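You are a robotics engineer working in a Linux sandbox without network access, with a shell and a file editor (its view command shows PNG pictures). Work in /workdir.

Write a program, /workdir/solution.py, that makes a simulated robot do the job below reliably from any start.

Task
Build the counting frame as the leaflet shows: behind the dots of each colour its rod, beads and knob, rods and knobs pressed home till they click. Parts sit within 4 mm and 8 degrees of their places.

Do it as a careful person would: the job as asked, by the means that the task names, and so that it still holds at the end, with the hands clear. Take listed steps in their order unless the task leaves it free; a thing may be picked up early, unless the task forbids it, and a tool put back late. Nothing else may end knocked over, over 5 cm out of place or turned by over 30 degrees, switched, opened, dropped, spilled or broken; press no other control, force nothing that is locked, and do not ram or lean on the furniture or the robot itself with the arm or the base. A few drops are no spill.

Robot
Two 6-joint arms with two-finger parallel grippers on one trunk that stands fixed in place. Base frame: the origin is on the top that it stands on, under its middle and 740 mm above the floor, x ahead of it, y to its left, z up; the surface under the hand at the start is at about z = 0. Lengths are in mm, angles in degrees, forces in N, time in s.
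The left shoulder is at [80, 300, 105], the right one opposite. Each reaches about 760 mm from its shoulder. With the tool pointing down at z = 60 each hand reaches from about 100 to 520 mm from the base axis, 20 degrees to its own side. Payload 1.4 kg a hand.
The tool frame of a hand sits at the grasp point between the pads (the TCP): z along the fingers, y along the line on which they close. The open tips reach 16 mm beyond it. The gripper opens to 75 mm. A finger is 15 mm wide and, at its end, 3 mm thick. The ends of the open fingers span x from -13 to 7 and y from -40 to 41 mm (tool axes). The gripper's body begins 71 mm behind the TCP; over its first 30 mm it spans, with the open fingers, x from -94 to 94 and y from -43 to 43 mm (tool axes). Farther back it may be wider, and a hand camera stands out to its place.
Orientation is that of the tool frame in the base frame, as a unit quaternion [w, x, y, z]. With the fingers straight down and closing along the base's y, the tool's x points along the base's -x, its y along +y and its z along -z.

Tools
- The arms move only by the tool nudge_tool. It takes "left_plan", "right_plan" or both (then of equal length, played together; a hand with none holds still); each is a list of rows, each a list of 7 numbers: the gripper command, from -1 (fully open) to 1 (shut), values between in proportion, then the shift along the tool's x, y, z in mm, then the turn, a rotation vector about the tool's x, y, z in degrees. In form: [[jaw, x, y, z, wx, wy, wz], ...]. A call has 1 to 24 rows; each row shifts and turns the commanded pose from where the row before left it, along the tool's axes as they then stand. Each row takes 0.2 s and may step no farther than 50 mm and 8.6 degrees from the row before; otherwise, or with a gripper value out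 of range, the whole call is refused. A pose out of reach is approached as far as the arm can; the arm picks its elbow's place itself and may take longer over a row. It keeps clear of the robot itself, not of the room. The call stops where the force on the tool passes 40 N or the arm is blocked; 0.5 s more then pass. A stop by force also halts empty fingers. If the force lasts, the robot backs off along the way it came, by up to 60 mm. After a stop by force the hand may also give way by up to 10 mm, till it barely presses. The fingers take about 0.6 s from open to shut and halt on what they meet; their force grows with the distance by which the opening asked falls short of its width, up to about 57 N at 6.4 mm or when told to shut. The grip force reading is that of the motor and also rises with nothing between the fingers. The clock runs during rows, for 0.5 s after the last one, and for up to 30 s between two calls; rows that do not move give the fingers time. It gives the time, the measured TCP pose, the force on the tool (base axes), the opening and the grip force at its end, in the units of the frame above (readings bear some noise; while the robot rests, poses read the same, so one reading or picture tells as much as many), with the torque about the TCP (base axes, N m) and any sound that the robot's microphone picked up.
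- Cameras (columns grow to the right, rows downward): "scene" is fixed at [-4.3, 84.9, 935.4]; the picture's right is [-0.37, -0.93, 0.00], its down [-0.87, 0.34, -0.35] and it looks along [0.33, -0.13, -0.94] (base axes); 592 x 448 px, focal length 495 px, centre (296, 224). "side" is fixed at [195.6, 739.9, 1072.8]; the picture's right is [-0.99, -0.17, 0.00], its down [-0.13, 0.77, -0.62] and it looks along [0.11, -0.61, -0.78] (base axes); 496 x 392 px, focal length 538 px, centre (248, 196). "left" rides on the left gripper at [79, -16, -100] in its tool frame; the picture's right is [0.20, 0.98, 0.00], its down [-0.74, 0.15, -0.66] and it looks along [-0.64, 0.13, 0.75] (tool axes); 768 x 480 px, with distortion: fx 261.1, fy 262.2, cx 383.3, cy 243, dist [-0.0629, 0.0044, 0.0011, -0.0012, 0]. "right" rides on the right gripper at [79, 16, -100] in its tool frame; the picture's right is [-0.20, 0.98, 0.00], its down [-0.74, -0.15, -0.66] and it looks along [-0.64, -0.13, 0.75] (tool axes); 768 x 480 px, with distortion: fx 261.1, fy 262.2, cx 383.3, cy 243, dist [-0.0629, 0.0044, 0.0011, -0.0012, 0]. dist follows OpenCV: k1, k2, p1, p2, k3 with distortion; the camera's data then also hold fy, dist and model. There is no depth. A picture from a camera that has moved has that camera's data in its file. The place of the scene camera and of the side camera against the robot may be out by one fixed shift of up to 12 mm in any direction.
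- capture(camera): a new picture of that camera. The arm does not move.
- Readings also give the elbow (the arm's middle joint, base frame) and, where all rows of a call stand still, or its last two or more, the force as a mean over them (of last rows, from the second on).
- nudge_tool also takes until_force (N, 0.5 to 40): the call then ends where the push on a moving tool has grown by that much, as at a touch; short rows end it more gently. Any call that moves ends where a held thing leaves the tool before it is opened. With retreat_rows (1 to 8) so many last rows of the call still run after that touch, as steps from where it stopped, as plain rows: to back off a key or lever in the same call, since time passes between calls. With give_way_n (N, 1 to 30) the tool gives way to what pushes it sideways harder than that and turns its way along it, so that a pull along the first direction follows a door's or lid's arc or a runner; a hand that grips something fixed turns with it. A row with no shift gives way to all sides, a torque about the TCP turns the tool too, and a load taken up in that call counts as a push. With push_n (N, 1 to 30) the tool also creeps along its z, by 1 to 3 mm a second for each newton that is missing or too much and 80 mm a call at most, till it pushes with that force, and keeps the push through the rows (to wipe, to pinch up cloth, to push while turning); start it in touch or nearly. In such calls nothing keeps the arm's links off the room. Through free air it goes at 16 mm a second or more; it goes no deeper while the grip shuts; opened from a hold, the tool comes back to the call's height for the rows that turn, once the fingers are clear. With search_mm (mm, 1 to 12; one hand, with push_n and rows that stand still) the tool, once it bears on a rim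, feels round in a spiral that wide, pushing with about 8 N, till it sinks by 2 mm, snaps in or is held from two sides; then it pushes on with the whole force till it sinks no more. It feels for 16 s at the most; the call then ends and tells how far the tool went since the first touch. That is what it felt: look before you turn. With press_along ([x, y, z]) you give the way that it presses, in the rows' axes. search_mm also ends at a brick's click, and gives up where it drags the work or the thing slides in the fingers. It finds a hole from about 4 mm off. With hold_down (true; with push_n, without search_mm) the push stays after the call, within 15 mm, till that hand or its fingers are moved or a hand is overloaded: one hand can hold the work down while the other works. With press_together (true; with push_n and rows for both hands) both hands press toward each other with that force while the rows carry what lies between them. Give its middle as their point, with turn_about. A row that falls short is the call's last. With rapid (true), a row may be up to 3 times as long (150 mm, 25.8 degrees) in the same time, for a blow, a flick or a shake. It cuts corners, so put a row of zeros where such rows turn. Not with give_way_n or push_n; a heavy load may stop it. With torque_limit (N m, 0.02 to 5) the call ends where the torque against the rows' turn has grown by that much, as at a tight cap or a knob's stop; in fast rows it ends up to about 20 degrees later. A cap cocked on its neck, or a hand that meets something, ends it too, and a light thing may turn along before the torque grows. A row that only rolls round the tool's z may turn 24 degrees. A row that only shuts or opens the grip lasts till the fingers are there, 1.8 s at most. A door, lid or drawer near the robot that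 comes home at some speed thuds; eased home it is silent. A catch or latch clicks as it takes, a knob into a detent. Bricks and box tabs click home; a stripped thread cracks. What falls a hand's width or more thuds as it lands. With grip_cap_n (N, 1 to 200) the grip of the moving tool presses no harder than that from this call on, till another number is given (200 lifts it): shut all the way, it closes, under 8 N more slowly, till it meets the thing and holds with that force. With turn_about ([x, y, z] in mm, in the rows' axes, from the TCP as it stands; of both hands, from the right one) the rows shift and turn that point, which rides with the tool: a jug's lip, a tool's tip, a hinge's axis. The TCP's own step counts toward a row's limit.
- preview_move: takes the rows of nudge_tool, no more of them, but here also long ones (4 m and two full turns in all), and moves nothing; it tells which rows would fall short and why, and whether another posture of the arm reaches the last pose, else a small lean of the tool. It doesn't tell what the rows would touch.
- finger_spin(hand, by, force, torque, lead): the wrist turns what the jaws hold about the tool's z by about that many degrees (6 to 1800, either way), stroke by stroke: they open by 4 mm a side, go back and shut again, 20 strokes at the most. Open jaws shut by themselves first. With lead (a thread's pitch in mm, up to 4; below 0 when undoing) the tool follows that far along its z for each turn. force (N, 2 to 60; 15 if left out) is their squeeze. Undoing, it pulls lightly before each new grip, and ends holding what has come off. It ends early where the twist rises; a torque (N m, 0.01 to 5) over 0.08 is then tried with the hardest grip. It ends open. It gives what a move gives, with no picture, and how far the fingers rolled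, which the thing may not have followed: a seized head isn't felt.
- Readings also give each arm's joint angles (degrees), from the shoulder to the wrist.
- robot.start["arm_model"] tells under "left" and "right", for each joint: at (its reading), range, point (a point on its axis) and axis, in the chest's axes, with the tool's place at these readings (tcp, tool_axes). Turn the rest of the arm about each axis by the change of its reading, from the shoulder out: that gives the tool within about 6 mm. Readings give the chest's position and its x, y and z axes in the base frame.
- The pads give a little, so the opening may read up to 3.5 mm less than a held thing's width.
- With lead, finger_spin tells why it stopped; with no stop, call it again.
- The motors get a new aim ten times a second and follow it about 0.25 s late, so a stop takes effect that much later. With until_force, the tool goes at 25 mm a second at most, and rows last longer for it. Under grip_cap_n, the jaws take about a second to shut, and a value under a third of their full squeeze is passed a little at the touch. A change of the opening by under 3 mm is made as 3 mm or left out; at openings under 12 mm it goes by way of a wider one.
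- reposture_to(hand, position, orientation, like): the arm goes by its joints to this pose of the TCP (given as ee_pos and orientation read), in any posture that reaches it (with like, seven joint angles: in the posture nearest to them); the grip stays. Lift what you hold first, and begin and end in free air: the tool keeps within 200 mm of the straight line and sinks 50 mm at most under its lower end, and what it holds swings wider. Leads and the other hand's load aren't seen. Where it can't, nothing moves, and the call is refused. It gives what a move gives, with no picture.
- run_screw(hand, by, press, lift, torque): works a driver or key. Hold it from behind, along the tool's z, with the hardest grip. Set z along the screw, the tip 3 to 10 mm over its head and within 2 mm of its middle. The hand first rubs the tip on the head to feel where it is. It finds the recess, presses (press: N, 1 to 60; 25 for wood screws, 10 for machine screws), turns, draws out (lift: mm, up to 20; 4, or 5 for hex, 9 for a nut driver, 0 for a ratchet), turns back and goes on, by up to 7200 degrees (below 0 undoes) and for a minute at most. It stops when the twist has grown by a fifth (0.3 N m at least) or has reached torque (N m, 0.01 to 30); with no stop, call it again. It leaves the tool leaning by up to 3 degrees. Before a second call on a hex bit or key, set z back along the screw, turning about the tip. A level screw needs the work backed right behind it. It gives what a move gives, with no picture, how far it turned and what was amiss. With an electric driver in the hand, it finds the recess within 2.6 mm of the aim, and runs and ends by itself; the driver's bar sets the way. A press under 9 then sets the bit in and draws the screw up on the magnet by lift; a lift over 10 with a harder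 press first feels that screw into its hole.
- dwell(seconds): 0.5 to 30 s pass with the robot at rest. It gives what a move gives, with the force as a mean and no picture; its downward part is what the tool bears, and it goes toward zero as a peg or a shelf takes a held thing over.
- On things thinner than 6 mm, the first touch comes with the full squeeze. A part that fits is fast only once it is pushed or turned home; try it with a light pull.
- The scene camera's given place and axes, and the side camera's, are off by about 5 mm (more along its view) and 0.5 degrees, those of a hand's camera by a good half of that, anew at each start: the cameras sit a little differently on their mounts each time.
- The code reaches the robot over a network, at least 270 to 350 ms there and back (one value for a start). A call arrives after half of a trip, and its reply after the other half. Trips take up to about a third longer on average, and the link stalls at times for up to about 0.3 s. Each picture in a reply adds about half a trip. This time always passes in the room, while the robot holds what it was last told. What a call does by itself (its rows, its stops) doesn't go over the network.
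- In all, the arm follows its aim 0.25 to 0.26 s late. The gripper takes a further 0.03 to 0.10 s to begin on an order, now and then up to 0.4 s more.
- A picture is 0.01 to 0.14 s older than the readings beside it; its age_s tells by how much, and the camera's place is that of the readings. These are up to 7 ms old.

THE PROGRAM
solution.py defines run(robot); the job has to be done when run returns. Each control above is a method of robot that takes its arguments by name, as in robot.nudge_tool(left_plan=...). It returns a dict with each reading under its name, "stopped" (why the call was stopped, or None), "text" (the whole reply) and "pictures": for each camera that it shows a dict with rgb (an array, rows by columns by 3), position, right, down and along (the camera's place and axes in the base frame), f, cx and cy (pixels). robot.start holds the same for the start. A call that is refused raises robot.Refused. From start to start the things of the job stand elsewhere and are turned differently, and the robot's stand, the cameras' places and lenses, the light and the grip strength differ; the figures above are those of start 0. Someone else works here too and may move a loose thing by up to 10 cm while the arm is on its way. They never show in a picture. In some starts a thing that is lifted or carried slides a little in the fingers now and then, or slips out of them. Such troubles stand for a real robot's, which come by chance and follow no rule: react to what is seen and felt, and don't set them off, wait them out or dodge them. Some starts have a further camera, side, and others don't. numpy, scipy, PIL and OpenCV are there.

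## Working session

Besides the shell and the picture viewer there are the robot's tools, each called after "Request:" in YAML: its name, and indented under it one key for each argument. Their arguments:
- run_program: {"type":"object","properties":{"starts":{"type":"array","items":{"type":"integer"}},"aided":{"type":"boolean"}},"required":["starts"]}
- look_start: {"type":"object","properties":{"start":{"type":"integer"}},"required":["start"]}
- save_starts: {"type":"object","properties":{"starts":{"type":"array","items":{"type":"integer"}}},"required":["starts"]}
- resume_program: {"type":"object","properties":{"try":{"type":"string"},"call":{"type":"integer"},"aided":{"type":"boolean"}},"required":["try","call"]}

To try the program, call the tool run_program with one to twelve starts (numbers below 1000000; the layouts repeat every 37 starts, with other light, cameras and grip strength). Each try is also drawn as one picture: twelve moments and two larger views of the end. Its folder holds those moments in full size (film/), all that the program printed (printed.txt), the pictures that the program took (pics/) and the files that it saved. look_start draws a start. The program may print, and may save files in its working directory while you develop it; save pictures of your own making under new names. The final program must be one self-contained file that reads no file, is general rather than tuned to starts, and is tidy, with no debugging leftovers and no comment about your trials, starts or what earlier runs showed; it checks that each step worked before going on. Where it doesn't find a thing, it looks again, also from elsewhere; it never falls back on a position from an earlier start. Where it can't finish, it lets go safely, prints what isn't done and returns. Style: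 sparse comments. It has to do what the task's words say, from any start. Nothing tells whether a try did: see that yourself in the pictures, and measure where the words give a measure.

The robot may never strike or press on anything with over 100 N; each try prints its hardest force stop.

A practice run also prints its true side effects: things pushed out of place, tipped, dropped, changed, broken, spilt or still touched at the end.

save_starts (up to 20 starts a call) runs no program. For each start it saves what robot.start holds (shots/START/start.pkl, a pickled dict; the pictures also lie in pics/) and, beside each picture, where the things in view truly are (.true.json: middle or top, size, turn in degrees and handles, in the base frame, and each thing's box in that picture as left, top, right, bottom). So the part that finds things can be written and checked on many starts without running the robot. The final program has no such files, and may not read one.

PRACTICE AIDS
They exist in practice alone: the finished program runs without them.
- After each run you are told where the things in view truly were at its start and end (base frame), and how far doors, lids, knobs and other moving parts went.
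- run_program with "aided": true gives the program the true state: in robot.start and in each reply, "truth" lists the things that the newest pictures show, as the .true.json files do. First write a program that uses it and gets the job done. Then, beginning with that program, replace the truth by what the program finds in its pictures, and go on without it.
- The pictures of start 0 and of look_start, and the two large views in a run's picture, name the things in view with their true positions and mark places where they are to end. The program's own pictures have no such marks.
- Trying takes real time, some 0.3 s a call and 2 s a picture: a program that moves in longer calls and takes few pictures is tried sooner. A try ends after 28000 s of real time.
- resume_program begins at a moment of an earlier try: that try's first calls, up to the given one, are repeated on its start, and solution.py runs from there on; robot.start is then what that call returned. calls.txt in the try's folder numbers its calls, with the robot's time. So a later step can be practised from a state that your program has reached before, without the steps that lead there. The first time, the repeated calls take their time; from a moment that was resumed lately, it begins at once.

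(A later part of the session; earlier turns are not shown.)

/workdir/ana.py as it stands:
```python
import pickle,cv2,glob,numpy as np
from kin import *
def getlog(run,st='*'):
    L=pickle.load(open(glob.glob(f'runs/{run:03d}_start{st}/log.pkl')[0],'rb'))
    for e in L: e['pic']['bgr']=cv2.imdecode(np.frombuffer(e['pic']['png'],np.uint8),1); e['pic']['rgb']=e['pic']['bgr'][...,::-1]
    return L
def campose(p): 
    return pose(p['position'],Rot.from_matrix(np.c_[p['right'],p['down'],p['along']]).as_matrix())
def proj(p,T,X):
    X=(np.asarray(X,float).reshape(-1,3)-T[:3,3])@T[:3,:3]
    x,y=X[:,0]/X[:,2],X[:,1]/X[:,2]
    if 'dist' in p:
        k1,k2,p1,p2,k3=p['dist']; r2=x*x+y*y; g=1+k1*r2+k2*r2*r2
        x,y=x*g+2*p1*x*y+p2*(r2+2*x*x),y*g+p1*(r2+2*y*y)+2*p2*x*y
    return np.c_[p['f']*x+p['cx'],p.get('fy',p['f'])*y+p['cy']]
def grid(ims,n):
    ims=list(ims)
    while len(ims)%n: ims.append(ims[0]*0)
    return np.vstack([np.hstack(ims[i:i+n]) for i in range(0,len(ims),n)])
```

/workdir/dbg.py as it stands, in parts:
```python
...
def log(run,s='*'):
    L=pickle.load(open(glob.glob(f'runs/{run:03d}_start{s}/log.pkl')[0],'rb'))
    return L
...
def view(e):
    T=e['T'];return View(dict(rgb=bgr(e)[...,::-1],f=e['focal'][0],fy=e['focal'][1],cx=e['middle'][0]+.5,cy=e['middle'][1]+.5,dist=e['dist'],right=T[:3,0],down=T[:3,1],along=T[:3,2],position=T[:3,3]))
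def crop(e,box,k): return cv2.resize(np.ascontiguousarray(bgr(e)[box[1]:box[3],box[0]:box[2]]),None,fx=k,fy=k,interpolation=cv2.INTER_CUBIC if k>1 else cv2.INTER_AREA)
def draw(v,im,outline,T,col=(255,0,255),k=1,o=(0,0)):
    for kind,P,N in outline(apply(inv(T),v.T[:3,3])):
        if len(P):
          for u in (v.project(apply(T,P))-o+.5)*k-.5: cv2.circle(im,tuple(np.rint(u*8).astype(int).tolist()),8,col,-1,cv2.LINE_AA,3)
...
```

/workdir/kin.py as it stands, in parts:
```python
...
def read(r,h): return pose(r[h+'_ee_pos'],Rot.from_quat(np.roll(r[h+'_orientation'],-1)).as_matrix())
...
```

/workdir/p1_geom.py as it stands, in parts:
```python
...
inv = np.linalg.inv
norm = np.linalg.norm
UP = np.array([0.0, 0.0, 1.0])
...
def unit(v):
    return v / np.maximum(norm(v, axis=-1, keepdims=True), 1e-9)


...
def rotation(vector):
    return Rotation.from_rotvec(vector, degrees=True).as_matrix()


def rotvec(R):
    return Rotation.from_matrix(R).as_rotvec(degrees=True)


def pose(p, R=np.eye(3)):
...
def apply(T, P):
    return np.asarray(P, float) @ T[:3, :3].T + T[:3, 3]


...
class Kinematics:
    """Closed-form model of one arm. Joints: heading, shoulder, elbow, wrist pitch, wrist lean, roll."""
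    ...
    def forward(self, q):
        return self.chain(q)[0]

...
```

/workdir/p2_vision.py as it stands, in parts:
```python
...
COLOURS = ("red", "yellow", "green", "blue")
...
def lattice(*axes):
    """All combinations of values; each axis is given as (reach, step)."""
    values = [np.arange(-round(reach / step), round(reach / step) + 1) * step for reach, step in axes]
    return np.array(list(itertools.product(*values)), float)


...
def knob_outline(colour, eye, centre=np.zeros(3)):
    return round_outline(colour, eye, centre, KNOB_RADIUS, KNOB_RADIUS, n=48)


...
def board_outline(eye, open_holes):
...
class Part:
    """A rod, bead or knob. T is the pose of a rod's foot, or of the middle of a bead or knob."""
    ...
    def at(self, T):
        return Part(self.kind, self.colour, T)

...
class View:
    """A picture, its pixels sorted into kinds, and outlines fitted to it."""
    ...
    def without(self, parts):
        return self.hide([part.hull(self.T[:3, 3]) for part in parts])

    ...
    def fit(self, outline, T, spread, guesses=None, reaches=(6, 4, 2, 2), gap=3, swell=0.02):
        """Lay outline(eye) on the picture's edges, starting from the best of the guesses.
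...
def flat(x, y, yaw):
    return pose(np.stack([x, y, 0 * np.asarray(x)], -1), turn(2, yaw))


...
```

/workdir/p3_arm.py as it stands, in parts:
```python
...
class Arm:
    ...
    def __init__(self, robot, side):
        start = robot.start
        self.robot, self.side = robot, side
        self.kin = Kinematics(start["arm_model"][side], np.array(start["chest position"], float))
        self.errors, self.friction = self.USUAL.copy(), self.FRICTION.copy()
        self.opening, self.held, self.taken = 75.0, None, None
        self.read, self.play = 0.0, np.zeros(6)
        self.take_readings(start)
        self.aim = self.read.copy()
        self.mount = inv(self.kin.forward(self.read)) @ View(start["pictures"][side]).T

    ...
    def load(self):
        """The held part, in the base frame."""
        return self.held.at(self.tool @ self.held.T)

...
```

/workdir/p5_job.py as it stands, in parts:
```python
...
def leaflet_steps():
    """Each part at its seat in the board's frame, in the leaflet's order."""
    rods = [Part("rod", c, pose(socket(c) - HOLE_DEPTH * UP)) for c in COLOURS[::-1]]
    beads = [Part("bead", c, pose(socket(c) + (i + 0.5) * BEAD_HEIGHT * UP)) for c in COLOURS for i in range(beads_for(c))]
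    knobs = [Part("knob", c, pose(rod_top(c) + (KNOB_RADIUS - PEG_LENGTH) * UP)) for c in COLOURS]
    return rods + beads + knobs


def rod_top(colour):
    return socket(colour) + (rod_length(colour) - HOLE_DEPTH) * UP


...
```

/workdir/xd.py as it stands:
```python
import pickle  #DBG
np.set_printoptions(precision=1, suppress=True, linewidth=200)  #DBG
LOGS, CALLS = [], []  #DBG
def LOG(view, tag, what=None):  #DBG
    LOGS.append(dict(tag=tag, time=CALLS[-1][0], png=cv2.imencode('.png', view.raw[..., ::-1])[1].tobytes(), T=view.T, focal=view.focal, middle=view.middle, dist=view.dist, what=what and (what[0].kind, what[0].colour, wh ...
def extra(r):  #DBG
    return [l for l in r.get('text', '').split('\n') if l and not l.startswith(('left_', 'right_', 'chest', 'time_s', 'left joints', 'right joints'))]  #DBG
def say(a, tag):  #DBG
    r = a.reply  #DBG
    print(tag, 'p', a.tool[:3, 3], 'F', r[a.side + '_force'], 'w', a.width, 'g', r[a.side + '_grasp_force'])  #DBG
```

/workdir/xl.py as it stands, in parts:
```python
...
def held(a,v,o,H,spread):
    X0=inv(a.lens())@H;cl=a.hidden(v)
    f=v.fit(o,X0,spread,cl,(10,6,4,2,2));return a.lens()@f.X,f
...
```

View /workdir/v/a.png

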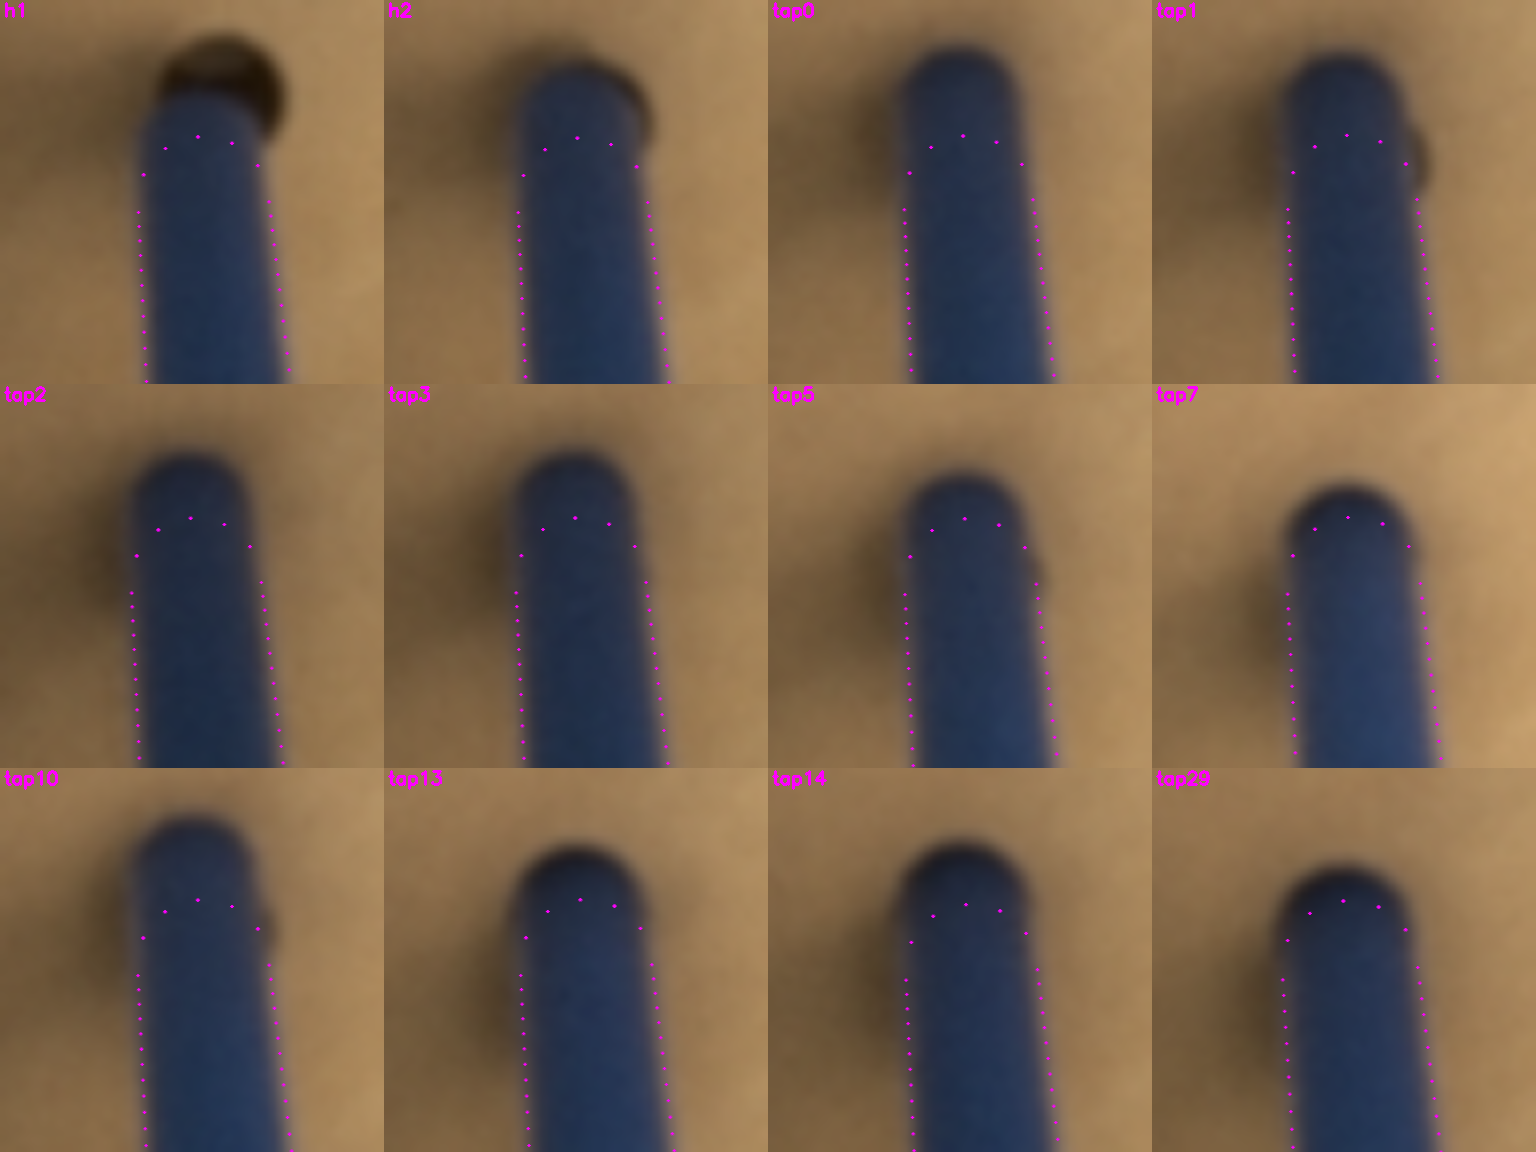

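```bash
cd /workdir && cat > /tmp/a.py <<'E'
exec(open('dbg.py').read())
L=log(21,0)
ims=[]
def show(i,n):
    e=L[i];v=view(e);T=e['what'][2]
    o=np.array([325,140]);k=3.2
    im=crop(e,(o[0],o[1],o[0]+120,o[1]+120),k)
    draw(v,im,lambda eye: knob_outline('red',eye),T,k=k,o=o)
    cv2.putText(im,n,(4,16),0,.6,(255,0,255),2);ims.append(im)
r=[i for i,e in enumerate(L) if e['tag'].startswith('held red knob')]
b=[i for i,e in enumerate(L) if e['tag'].startswith('held blue knob')]
print(r,b[:5])
for n,i in [('h1',r[2]),('h2',r[3])]+[('tap%d'%t,r[4+2*t]) for t in range(5)]+[('up3',r[11])]: show(i,n)
for n,i in [('h1',b[2]),('h2',b[3])]+[('tap%d'%t,b[4+2*t]) for t in (0,1)]: show(i,n)
cv2.imwrite('v/a.png',grid(ims,4))
E
python3 /tmp/a.py; grep -A48 '== red knob' runs/021_start0/printed.txt | head -42|cut -c1-120; grep -A28 '== blue knob' runs/021_start0/printed.txt |cut -c1-120
```

```text
[141, 142, 143, 144, 145, 146, 147, 148, 149, 150, 151, 152, 153] [276, 277, 278, 279, 280]
== red knob right burden 7 tilt 25  1188.9 [ 358.8 -283.8   19.6]
  seen [-4.1 -1.7  2. ] 0.98 1.0 
  seen [-1.2  0.5  0.9] 0.88 1.0 
  seen [ 0.   0.4 -0.4] 0.83 1.0 
shut [2.  0.2 3. ] p [ 354.  -284.8   25.3] F [2.2, 0.5, 3.2] w 27.9 g 57.3
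  held [-0.2  0.5  0.2] 1.0426168146539401e-10
  peg [ 0.7 -0.5  0. ] 1.0 1.0 board 54.0 61.0
  peg [-0.2 -1.4  0. ] 18.0 20.0 board 55.0 57.0
  hover [-1.9  1.3 15.7]
  peg [ 0.2 -0.7  0. ] 9.0 10.0 board 46.0 51.0
  hover [-1.2  0.9  3.8]
  peg [ 0.4 -0.8  0. ] 7.0 8.0 board 46.0 51.0
  tap 0 along/side/z [1.7 0.6 1.1] aim 0.0 F 3.6 
  peg [ 0.3 -0.7  0. ] 7.0 8.0 board 51.0 56.0
  peg [ 0.2 -0.7  0. ] 8.0 10.0 board 47.0 52.0
  tap 1 along/side/z [ 3.  -0.1  1.3] aim 1.0 F 1.3 
  peg [-0.2 -1.3 -0. ] 19.0 20.0 board 51.0 55.0
  peg [ 0.5 -0.7  0. ] 2.0 2.0 board 48.0 53.0
  tap 2 along/side/z [-4.  -1.1  0.4] aim -1.0 F 4.5 
  peg [ 0.6 -1.1  0. ] 9.0 10.0 board 56.0 62.0
  peg [ 0.3 -0.7  0. ] 9.0 10.0 board 52.0 56.0
  tap 3 along/side/z [6.  0.6 0.6] aim 2.0 F 0.7 
  peg [-0.4 -1.4 -0. ] 19.0 20.0 board 55.0 63.0
  peg [ 0.  0. -0.] 0.0 0.0 board 24.0 62.0
  tap 4 along/side/z [-7.2  0.2 -5.8] aim -2.0 F 1.1 IN
  press 5 p [448.4  36.   99. ] F [-3.6, -2.2, 0.8] w 27.9 g 56.9
  press 9 p [448.7  35.8  99.2] F [-0.7, 0.4, 7.7] w 27.9 g 57.3
  press 13 p [449.1  36.3 100.7] F [-4.5, -2.2, 8.6] w 27.9 g 57.1
  press 17 p [449.2  36.3 102.1] F [-0.1, 0.4, 15.7] w 27.9 g 56.9
   !! 1280.7 ['heard: snap']
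  press 22 p [449.8  36.5 104. ] F [-3.7, -1.8, 19.4] w 27.9 g 57.1
  home [-5.4 -6.3 -4.6]
== yellow knob right burden 6 tilt 20  1285.6 [ 425.1 -204.1   19.6]
TROUBLE the yellow knob is not where it was 1298.0 156
stock 3 [] rest [('green rod', 0.5), ('red knob', 0.3)] [  90.1 -440.   533.2]
== yellow knob right burden 7 tilt 20  1359.9 [ 401.2 -241.8   19.6]
  seen [-0.2  3.5  1.7] 1.0 1.0 
  seen [-0.4  1.4  0.7] 0.88 1.0 
  seen [0.  1.2 0.3] 0.79 1.0 
  seen [-0.3  0.5 -0.1] 0.83 1.0 
  seen [ 0.1 -0.4 -0.2] 0.85 1.0 
shut [ 0.7 -0.1  2.9] p [ 400.  -235.1   24.9] F [3.5, 0.4, 0.5] w 27.6 g 57.2
== blue knob right burden 7 tilt 25  1810.0 [ 418.7 -287.6   19.6]
  seen [1.7 0.4 2.3] 1.0 1.0 
  seen [-2.   0.1  0.8] 0.75 1.0 
  seen [ 1.6  0.3 -1.1] 0.85 1.0 
shut [0.7 0.1 4.7] p [ 418.3 -287.    25.3] F [-0.8, -0.3, 2.2] w 27.9 g 56.8
  held [ 0.8  0.6 -2. ] 1.516998723817527e-09
  peg [ 0. -0.  0.] 0.0 0.0 board 149.0 152.0
  peg [ 0. -0. -0.] 20.0 20.0 board 125.0 125.0
  hover [-1.7 -1.1 12.3]
  peg [-1.3 -1.2 -0. ] 14.0 14.0 board 124.0 124.0
  hover [1.2 1.5 6.3]
  peg [ 0.1  0.4 -0. ] 5.0 5.0 board 125.0 125.0
  tap 0 along/side/z [-1.  -0.3  0.7] aim 0.0 F 3.8 
  peg [-0.9 -0.6 -0. ] 14.0 14.0 board 125.0 125.0
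  peg [ 0.   0.4 -0. ] 8.0 9.0 board 122.0 122.0
  tap 1 along/side/z [ 0.2 -0.3  2.6] aim 1.0 F 6.9 
  peg [-0.4 -0.1 -0. ] 20.0 20.0 board 123.0 123.0
  peg [ 0.2  0.3 -0. ] 6.0 8.0 board 125.0 125.0
  tap 2 along/side/z [-1.2  0.1  2.4] aim -1.0 F 8.5 
  peg [-1.3 -1.1 -0. ] 14.0 14.0 board 125.0 125.0
  peg [ 0.1  0.3 -0. ] 8.0 10.0 board 123.0 123.0
  tap 3 along/side/z [ 0.9 -0.5  2.5] aim 2.0 F 6.0 
  peg [-0.6 -0.4 -0. ] 18.0 18.0 board 123.0 123.0
  peg [ 0.   0.4 -0. ] 6.0 6.0 board 124.0 124.0
  tap 4 along/side/z [-2.4  0.1  2. ] aim -2.0 F 5.4 
  peg [ 0.1  0.6 -0. ] 9.0 10.0 board 125.0 125.0
  peg [ 0.1  0.6 -0. ] 8.0 9.0 board 123.0 123.0
  tap 5 along/side/z [0.5 0.4 2.4] aim 0.5 F 3.9 
  peg [-0.4  0.2 -0. ] 18.0 18.0 board 123.0 123.0
```

View /workdir/v/a.png

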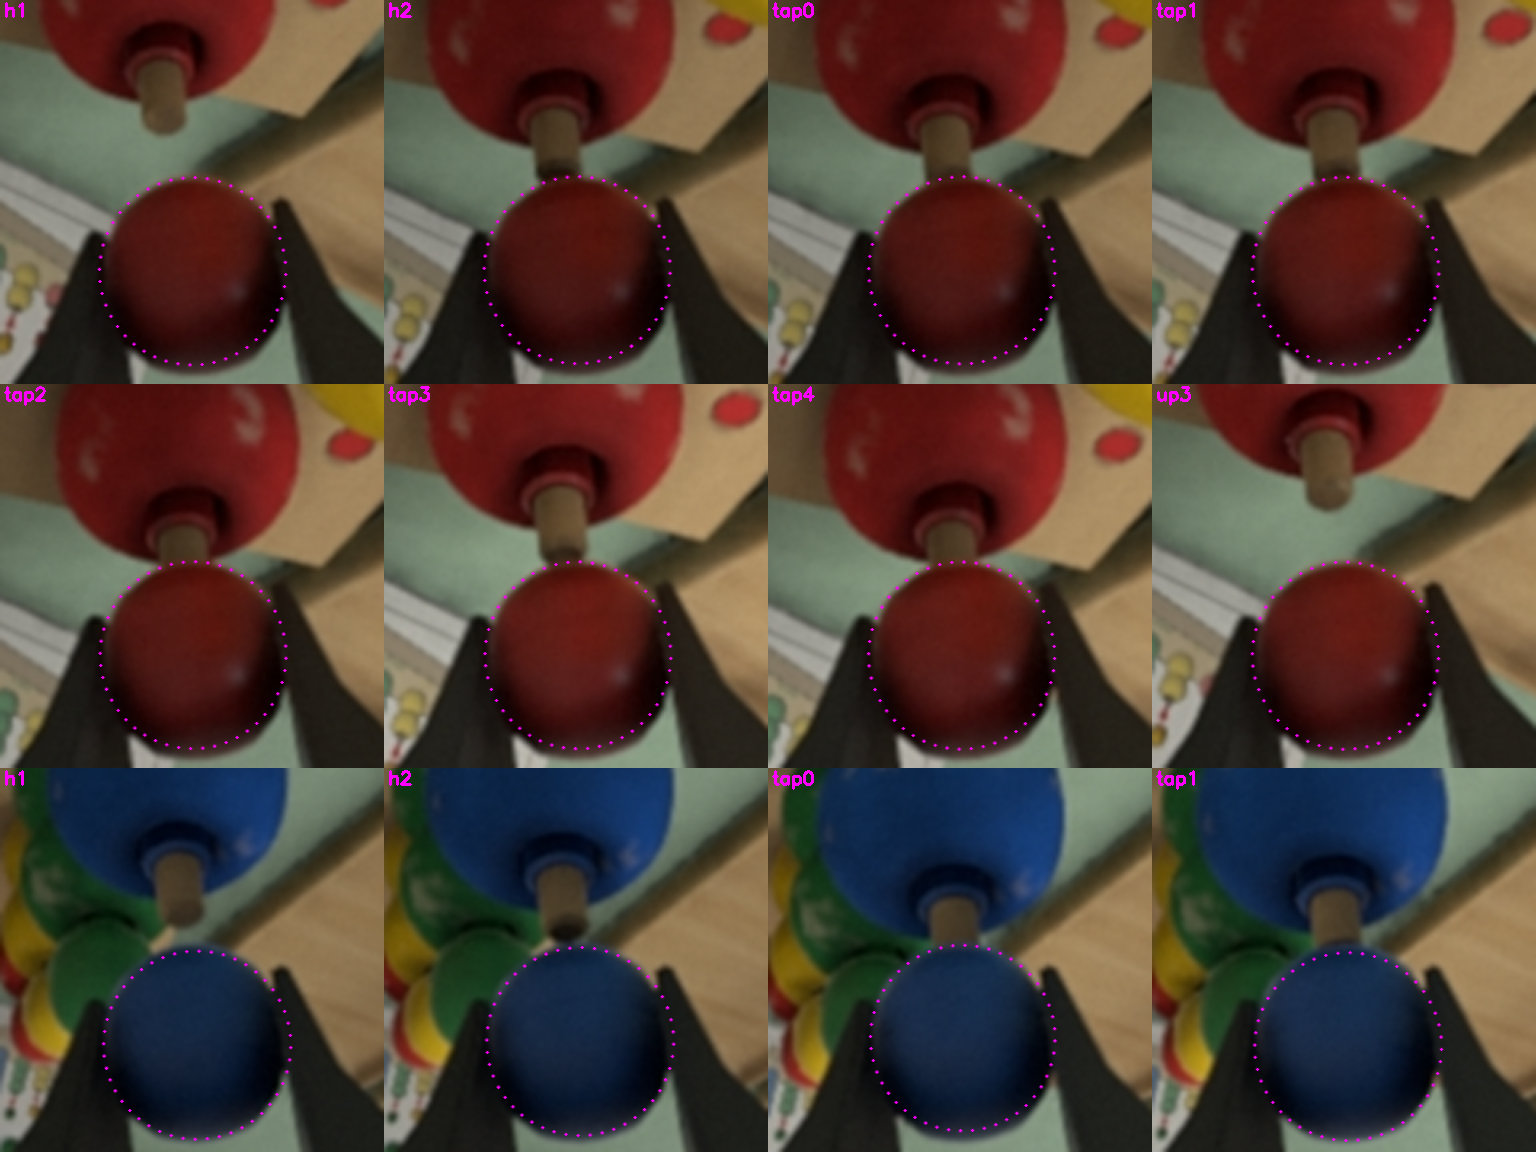

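```bash
cd /workdir && cat > /tmp/a.py <<'E'
exec(open('dbg.py').read())
L=log(21,0)
C=pickle.load(open('runs/021_start0/calls.pkl','rb'))
steps=leaflet_steps()
def seq(name,n0,n1,nf):
    idx=[i for i,e in enumerate(L) if e['tag'].startswith('held '+name)][n0:n1]
    site=flat(349,2,-156.);first=None
    for k,i in enumerate(idx):
        e=L[i];v=view(e);held=Part(*e['what'])
        tool_c=inv(v.T)@held.T
        v2=v.without([p.at(site@p.T) for p in steps[:nf]]+[held]); v2.clear[260:,:][:,230:540]=0
        sw=pose([0,0,0],rotation(lattice((3,.4),(3,.4),(0,1))))
        f=v2.fit(lambda eye: board_outline(eye,[]),site,[6,6,6,1.5,1.5,1.5],v.T@sw@inv(v.T)@site,(6,4,2,2),3,.3)
        if k==0: site=f.T
        # knob position in board frame, with frozen in-hand position
        if k==0: P=tool_c[:3,3]
        pb=apply(inv(f.X),P); pk=apply(inv(site)@v.T,P)
        col=name.split()[0]; tgt=rod_top(col)+14.6*UP
        ah=unit((tgt-inv(f.X)[:3,3])*[1,1,0]); A=np.array([ah,np.cross(UP,ah),UP])
        c=[c for c in C if c[0]==e['time']][-1]
        print(k,'vis',A@(pb-tgt),'kin',A@(pk-tgt),'d',A@(pb-pk),'rot',rotvec((inv(f.X)@inv(inv(site)@v.T))[:3,:3])@A.T,f.found,f.seen,'held',tool_c[:3,3]-P,'F',c[5])
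seq('red knob',2,13,14)
seq('blue knob',2,20,17)
E
python3 /tmp/a.py
```

```text
0 vis [-1.18  1.12 15.61] kin [-1.18  1.12 15.61] d [ 0. -0. -0.] rot [-0. -0.  0.] 53.0 55.0 held [0. 0. 0.] F [-5.5, -5.7, -3.7]
1 vis [-0.39  0.72  3.96] kin [-0.3   0.03  3.78] d [-0.09  0.69  0.19] rot [-0.23  0.1  -0.02] 46.0 51.0 held [ 0.09 -0.19  0.25] F [5.3, 4.1, 2.3]
2 vis [ 1.26 -0.44  1.26] kin [ 1.54 -0.68  1.05] d [-0.28  0.24  0.21] rot [-0.21  0.03 -0.01] 47.0 52.0 held [ 0.19 -0.15  0.12] F [1.4, 2.3, 3.6]
3 vis [-1.19  0.21  3.  ] kin [ 0.42 -0.65  3.84] d [-1.61  0.86 -0.84] rot [-0.29  0.13 -0.06] 51.0 57.0 held [ 0.08 -0.24  0.05] F [1.1, 1.1, -0.7]
4 vis [ 2.61 -1.1   1.27] kin [ 3.81 -1.64  2.23] d [-1.21  0.54 -0.96] rot [-0.2   0.08 -0.11] 48.0 57.0 held [ 0.15 -0.04 -0.03] F [-1.4, -0.2, 1.3]
5 vis [ 3.94 -1.57  9.28] kin [ 5.88 -2.51 11.29] d [-1.95  0.95 -2.01] rot [-0.26  0.33 -0.08] 52.0 57.0 held [ 0.01 -0.11  0.34] F [-1.5, -0.2, -2.5]
6 vis [-4.28 -1.48  0.6 ] kin [-2.74 -1.18  0.75] d [-1.54 -0.3  -0.16] rot [ 0.    0.19 -0.02] 54.0 59.0 held [ 0.08 -0.03  0.28] F [1.7, 1.4, 4.5]
7 vis [-3.62 -2.14  6.44] kin [-0.9  -1.91  8.44] d [-2.72 -0.23 -2.  ] rot [0.11 0.52 0.17] 57.0 62.0 held [ 0.18 -0.2   0.25] F [0.7, 0.7, -1.5]
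8 vis [ 5.31 -0.22  0.65] kin [ 7.44 -1.44  3.99] d [-2.12  1.22 -3.35] rot [-0.19  0.38 -0.08] 52.0 58.0 held [ 0.21 -0.    0.28] F [0.4, -0.5, 0.7]
9 vis [ 8.03 -0.52  9.73] kin [13.14 -2.63 17.49] d [-5.11  2.1  -7.77] rot [-0.11  1.22 -0.22] 55.0 67.0 held [0.13 0.06 0.06] F [-0.3, -0.5, -0.4]
10 vis [-3.39 -1.43  1.17] kin [-1.41 -1.78  1.64] d [-1.98  0.35 -0.47] rot [-0.16  0.09 -0.07] 57.0 63.0 held [0.16 0.03 0.12] F [-1.5, -0.2, 1.1]
0 vis [-1.83  0.78 12.27] kin [-1.83  0.78 12.27] d [ 0. -0.  0.] rot [ 0.  0. -0.] 119.0 120.0 held [0. 0. 0.] F [-4.7, -3.3, -5.8]
1 vis [0.39 0.82 6.87] kin [0.76 0.73 7.56] d [-0.37  0.09 -0.68] rot [-0.05 -0.02  0.12] 124.0 124.0 held [-0.16 -0.58  0.17] F [2.3, 2.9, 2.6]
2 vis [-1.89  0.08  2.46] kin [-0.83 -0.17  4.39] d [-1.07  0.25 -1.93] rot [0.15 0.11 0.12] 126.0 126.0 held [-0.36 -1.24  1.88] F [-1.9, -2.1, 3.8]
3 vis [-0.46  0.34  7.69] kin [-0.18 -0.07  8.19] d [-0.28  0.41 -0.5 ] rot [-0.01 -0.07  0.08] 124.0 124.0 held [-0.13 -0.45 -0.01] F [-0.3, 0.2, -2.1]
4 vis [0.38 0.37 2.43] kin [ 1.49 -0.19  4.13] d [-1.11  0.56 -1.7 ] rot [0.09 0.03 0.15] 122.0 123.0 held [-0.17  0.21  0.23] F [-1.6, -1.4, 6.9]
5 vis [2.45 0.7  7.8 ] kin [2.54 0.27 8.5 ] d [-0.09  0.43 -0.69] rot [0.07 0.01 0.15] 123.0 123.0 held [-0.17  0.41  0.82] F [-1.0, -0.3, -2.7]
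6 vis [-1.26  0.87  2.27] kin [-0.06  0.43  4.19] d [-1.2   0.45 -1.92] rot [0.08 0.1  0.15] 124.0 125.0 held [-0.3   0.41  0.63] F [0.4, 0.4, 8.5]
7 vis [-0.12  1.21  7.16] kin [-0.3   0.77  7.39] d [ 0.18  0.44 -0.23] rot [-0.04 -0.03  0.12] 124.0 124.0 held [-0.15 -0.68  0.5 ] F [-1.2, -0.3, -2.5]
8 vis [1.25 0.2  2.32] kin [ 1.86 -0.07  4.01] d [-0.61  0.27 -1.69] rot [0.09 0.05 0.1 ] 123.0 123.0 held [-0.17  0.19  0.11] F [-2.0, 0.0, 6.0]
9 vis [1.48 0.16 7.57] kin [ 1.46 -0.23  7.91] d [ 0.02  0.4  -0.34] rot [-0.05 -0.15  0.14] 123.0 123.0 held [ 0.01 -0.33  0.07] F [-0.9, 0.7, -0.7]
10 vis [-1.9   0.71  2.3 ] kin [-1.5   0.07  3.34] d [-0.4   0.64 -1.04] rot [-0.02 -0.06  0.06] 124.0 124.0 held [-0.01 -0.24  0.06] F [-1.8, -2.0, 5.4]
11 vis [-1.45  0.99  4.62] kin [-1.97  0.34  4.33] d [0.52 0.65 0.29] rot [-0.12 -0.18 -0.03] 125.0 125.0 held [-0.17  0.35  0.58] F [0.6, 0.0, -1.6]
12 vis [0.72 1.19 2.27] kin [1.63 0.62 4.03] d [-0.91  0.57 -1.76] rot [0.04 0.05 0.13] 124.0 124.0 held [-0.06  0.3   0.57] F [-3.5, -3.3, 3.9]
13 vis [1.9  1.43 7.57] kin [1.81 0.78 7.48] d [0.09 0.65 0.09] rot [ 0.06 -0.04  0.15] 121.0 121.0 held [-0.08  0.02 -0.06] F [0.4, -0.1, -0.5]
14 vis [1.18 0.04 2.39] kin [ 1.97 -0.26  3.76] d [-0.79  0.3  -1.37] rot [-0.04  0.03  0.11] 124.0 124.0 held [-0.16  0.41  0.66] F [-3.9, -3.3, 4.1]
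15 vis [2.86 0.2  6.11] kin [2.39 0.12 5.81] d [0.47 0.08 0.3 ] rot [-0.02 -0.07  0.07] 122.0 122.0 held [-0.1  -0.2  -0.22] F [-0.8, -1.0, -3.0]
16 vis [2.45 0.3  2.3 ] kin [3.23 0.3  3.71] d [-0.78  0.01 -1.41] rot [0.07 0.1  0.03] 123.0 123.0 held [-0.33 -1.13  1.81] F [-1.7, -4.5, 4.2]
17 vis [3.54 0.87 6.26] kin [3.38 0.44 6.35] d [ 0.16  0.43 -0.09] rot [-0.02 -0.07  0.12] 121.0 121.0 held [-0.19  0.03 -0.2 ] F [1.7, 1.8, 0.9]
```

```bash
cd /workdir && cat > /tmp/a.py <<'E'
exec(open('dbg.py').read())
import json
L=log(21,0)
C=pickle.load(open('runs/021_start0/calls.pkl','rb'))
calls=[l.split() for l in open('runs/021_start0/calls.txt') if l[0].isdigit()]
idx=[i for i,e in enumerate(L) if e['tag'].startswith('held red knob')][2:13]
for k,i in enumerate(idx):
    e=L[i]
    n=[int(c[0]) for c in calls if float(c[1])>e['time']+.01 and c[3]=='capture'][0]
    j=json.load(open(glob.glob(f'runs/021_start0/pics/{n:03d}_right.json')[0]))
    c=[c for c in C if c[0]==e['time']][-1]
    print(k,n,e['time'],calls[n-1][1],'ee',c[6],'cam read',j['position'],'cam-ee',np.array(j['position'])-c[6],'mine-camread',e['T'][:3,3]-j['position'])
print(j.keys())
E
python3 /tmp/a.py; sed -n 1,3p runs/021_start0/calls.txt
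```

```text
1 4.4 s nudge_tool
2 8.4 s nudge_tool
3 10.0 s nudge_toolTraceback (most recent call last):
  File "/tmp/a.py", line 10, in <module>
    j=json.load(open(glob.glob(f'runs/021_start0/pics/{n:03d}_right.json')[0]))
                     ~~~~~~~~~~~~~~~~~~~~~~~~~~~~~~~~~~~~~~~~~~~~~~~~~~~~~^^^
IndexError: list index out of range
```

```bash
cd /workdir && ls runs/021_start0/pics | grep json | sort -n | sed -n '150,160p' | tr '\n' ' '; grep -n '126[0-9]\.. s' runs/021_start0/calls.txt; cat $(ls runs/021_start0/pics/*right.json | tail -1)
```

```text
486_left.json 491_left.json 493_left.json 495_left.json 500_left.json 504_left.json 506_left.json 508_left.json 511_left.json 515_left.json 517_left.json 503:503 1261.9 s nudge_tool
504:504 1262.2 s capture
505:505 1267.1 s nudge_tool
506:506 1267.4 s capture
507:507 1269.6 s nudge_tool
{"position": [177.7, -134.9, 272.1], "right": [-0.6554, 0.7522, 0.0674], "down": [0.3694, 0.2414, 0.8973], "along": [0.6587, 0.6131, -0.4361], "f": 261.1, "cx": 383.3, "cy": 243.0, "fy": 262.2, "dist": [-0.0629, 0.0044, 0.0011, -0.0012, 0], "model": "radial", "age_s": 0.076}
```

```bash
cd /workdir && cat > /tmp/a.py <<'E'
exec(open('dbg.py').read())
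import json,os
L=log(21,0)
C=pickle.load(open('runs/021_start0/calls.pkl','rb'))
caps=[float(l.split()[1]) for l in open('runs/021_start0/calls.txt') if l.strip().endswith('capture')]
fs=sorted([f for f in glob.glob('runs/021_start0/pics/*.json') if '/000_' not in f and 'true' not in f],key=lambda f:int(os.path.basename(f).split('_')[0]))
print(len(caps),len(fs))
idx=[i for i,e in enumerate(L) if e['tag'].startswith('held red knob')][2:13]
for k,i in enumerate(idx):
    e=L[i]
    n=[n for n,t in enumerate(caps) if t>e['time']+.01][0]
    j=json.load(open(fs[n]))
    c=[c for c in C if c[0]==e['time']][-1]
    print(k,fs[n][-14:],e['time'],'ee',c[6],'cam read',j['position'],'cam-ee',np.array(j['position'])-c[6],'mine-camread',e['T'][:3,3]-j['position'])
E
python3 /tmp/a.py
```

```text
441 441
0 541_right.json 1234.1 ee [442.9, 26.3, 115.9] cam read [373.0, -62.0, 178.0] cam-ee [-69.9 -88.3  62.1] mine-camread [2.69 8.34 0.15]
1 543_right.json 1236.7 ee [445.7, 24.6, 104.2] cam read [375.2, -63.1, 167.4] cam-ee [-70.5 -87.7  63.2] mine-camread [ 1.69  9.83 -0.63]
2 545_right.json 1240.2 ee [447.4, 25.6, 101.4] cam read [377.2, -62.3, 164.5] cam-ee [-70.2 -87.9  63.1] mine-camread [ 1.61 10.14 -0.07]
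3 547_right.json 1242.6 ee [445.7, 24.7, 103.4] cam read [375.7, -62.9, 167.1] cam-ee [-70.  -87.6  63.7] mine-camread [ 2.34 10.19  0.49]
4 549_right.json 1246.2 ee [449.0, 26.4, 101.6] cam read [379.0, -61.0, 165.2] cam-ee [-70.  -87.4  63.6] mine-camread [ 1.96 10.32  0.73]
5 551_right.json 1248.6 ee [450.4, 27.2, 109.7] cam read [379.7, -60.6, 172.2] cam-ee [-70.7 -87.8  62.5] mine-camread [ 2.38 10.46  0.93]
6 553_right.json 1253.2 ee [444.8, 21.6, 100.6] cam read [376.3, -64.4, 167.8] cam-ee [-68.5 -86.   67.2] mine-camread [ 1.83 10.02 -0.05]
7 555_right.json 1255.5 ee [445.6, 22.0, 106.9] cam read [376.8, -64.3, 173.1] cam-ee [-68.8 -86.3  66.2] mine-camread [ 2.18 10.75  1.09]
8 557_right.json 1259.5 ee [449.2, 30.6, 102.2] cam read [380.3, -56.3, 167.6] cam-ee [-68.9 -86.9  65.4] mine-camread [3.41 8.99 1.33]
9 559_right.json 1261.9 ee [451.9, 33.1, 111.8] cam read [382.2, -54.9, 175.1] cam-ee [-69.7 -88.   63.3] mine-camread [ 4.26 10.02  3.36]
10 561_right.json 1267.1 ee [446.3, 22.5, 102.2] cam read [378.8, -62.5, 171.3] cam-ee [-67.5 -85.   69.1] mine-camread [ 1.86  9.75 -0.28]
```

```bash
cd /workdir && cat >> dbg.py <<'E'
import json,os
def pics(run,s,cam=None):
    fs=sorted([f for f in glob.glob(f'runs/{run:03d}_start{s}/pics/*.json') if '/000_' not in f and 'true' not in f],key=lambda f:int(os.path.basename(f).split('_')[0]))
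    return [f for f in fs if cam is None or any(c in os.path.basename(f) for c in cam)]
def pic(f):
    j=json.load(open(f));j['rgb']=cv2.imread(f[:-4]+'png')[...,::-1];return j
E
cat > /tmp/a.py <<'E'
exec(open('dbg.py').read())
G,mounts,start=pickle.load(open('runs/021_start1/shots.pkl','rb'))
fs=pics(21,1,('left','right'))
fs=fs[:10]+fs[16:26]
shots=[s for g in G for s in g]
ims=[]
for f in fs:
    j=pic(f);v=View(j);im=j['rgb'][...,::-1].copy()
    side='left' if 'left' in f else 'right'
    kin=Kinematics(start['arm_model'][side],np.array(start['chest position'],float))
    m=[s for s in shots if s[0]==side and norm(apply(kin.forward(s[1]),mounts[side=='right'][:3,3])-j['position'])<9]
    v.T=np.eye(4)
    if m: draw(v,im,lambda eye: board_outline(eye,COLOURS),m[0][2])
    im=cv2.resize(im,None,fx=.52,fy=.52,interpolation=cv2.INTER_AREA)
    cv2.putText(im,os.path.basename(f)[:-5],(4,16),0,.5,(255,0,255),2);ims.append(im)
cv2.imwrite('v/a.png',grid(ims,4))
E
python3 /tmp/a.py
```

```text
(no output)
```

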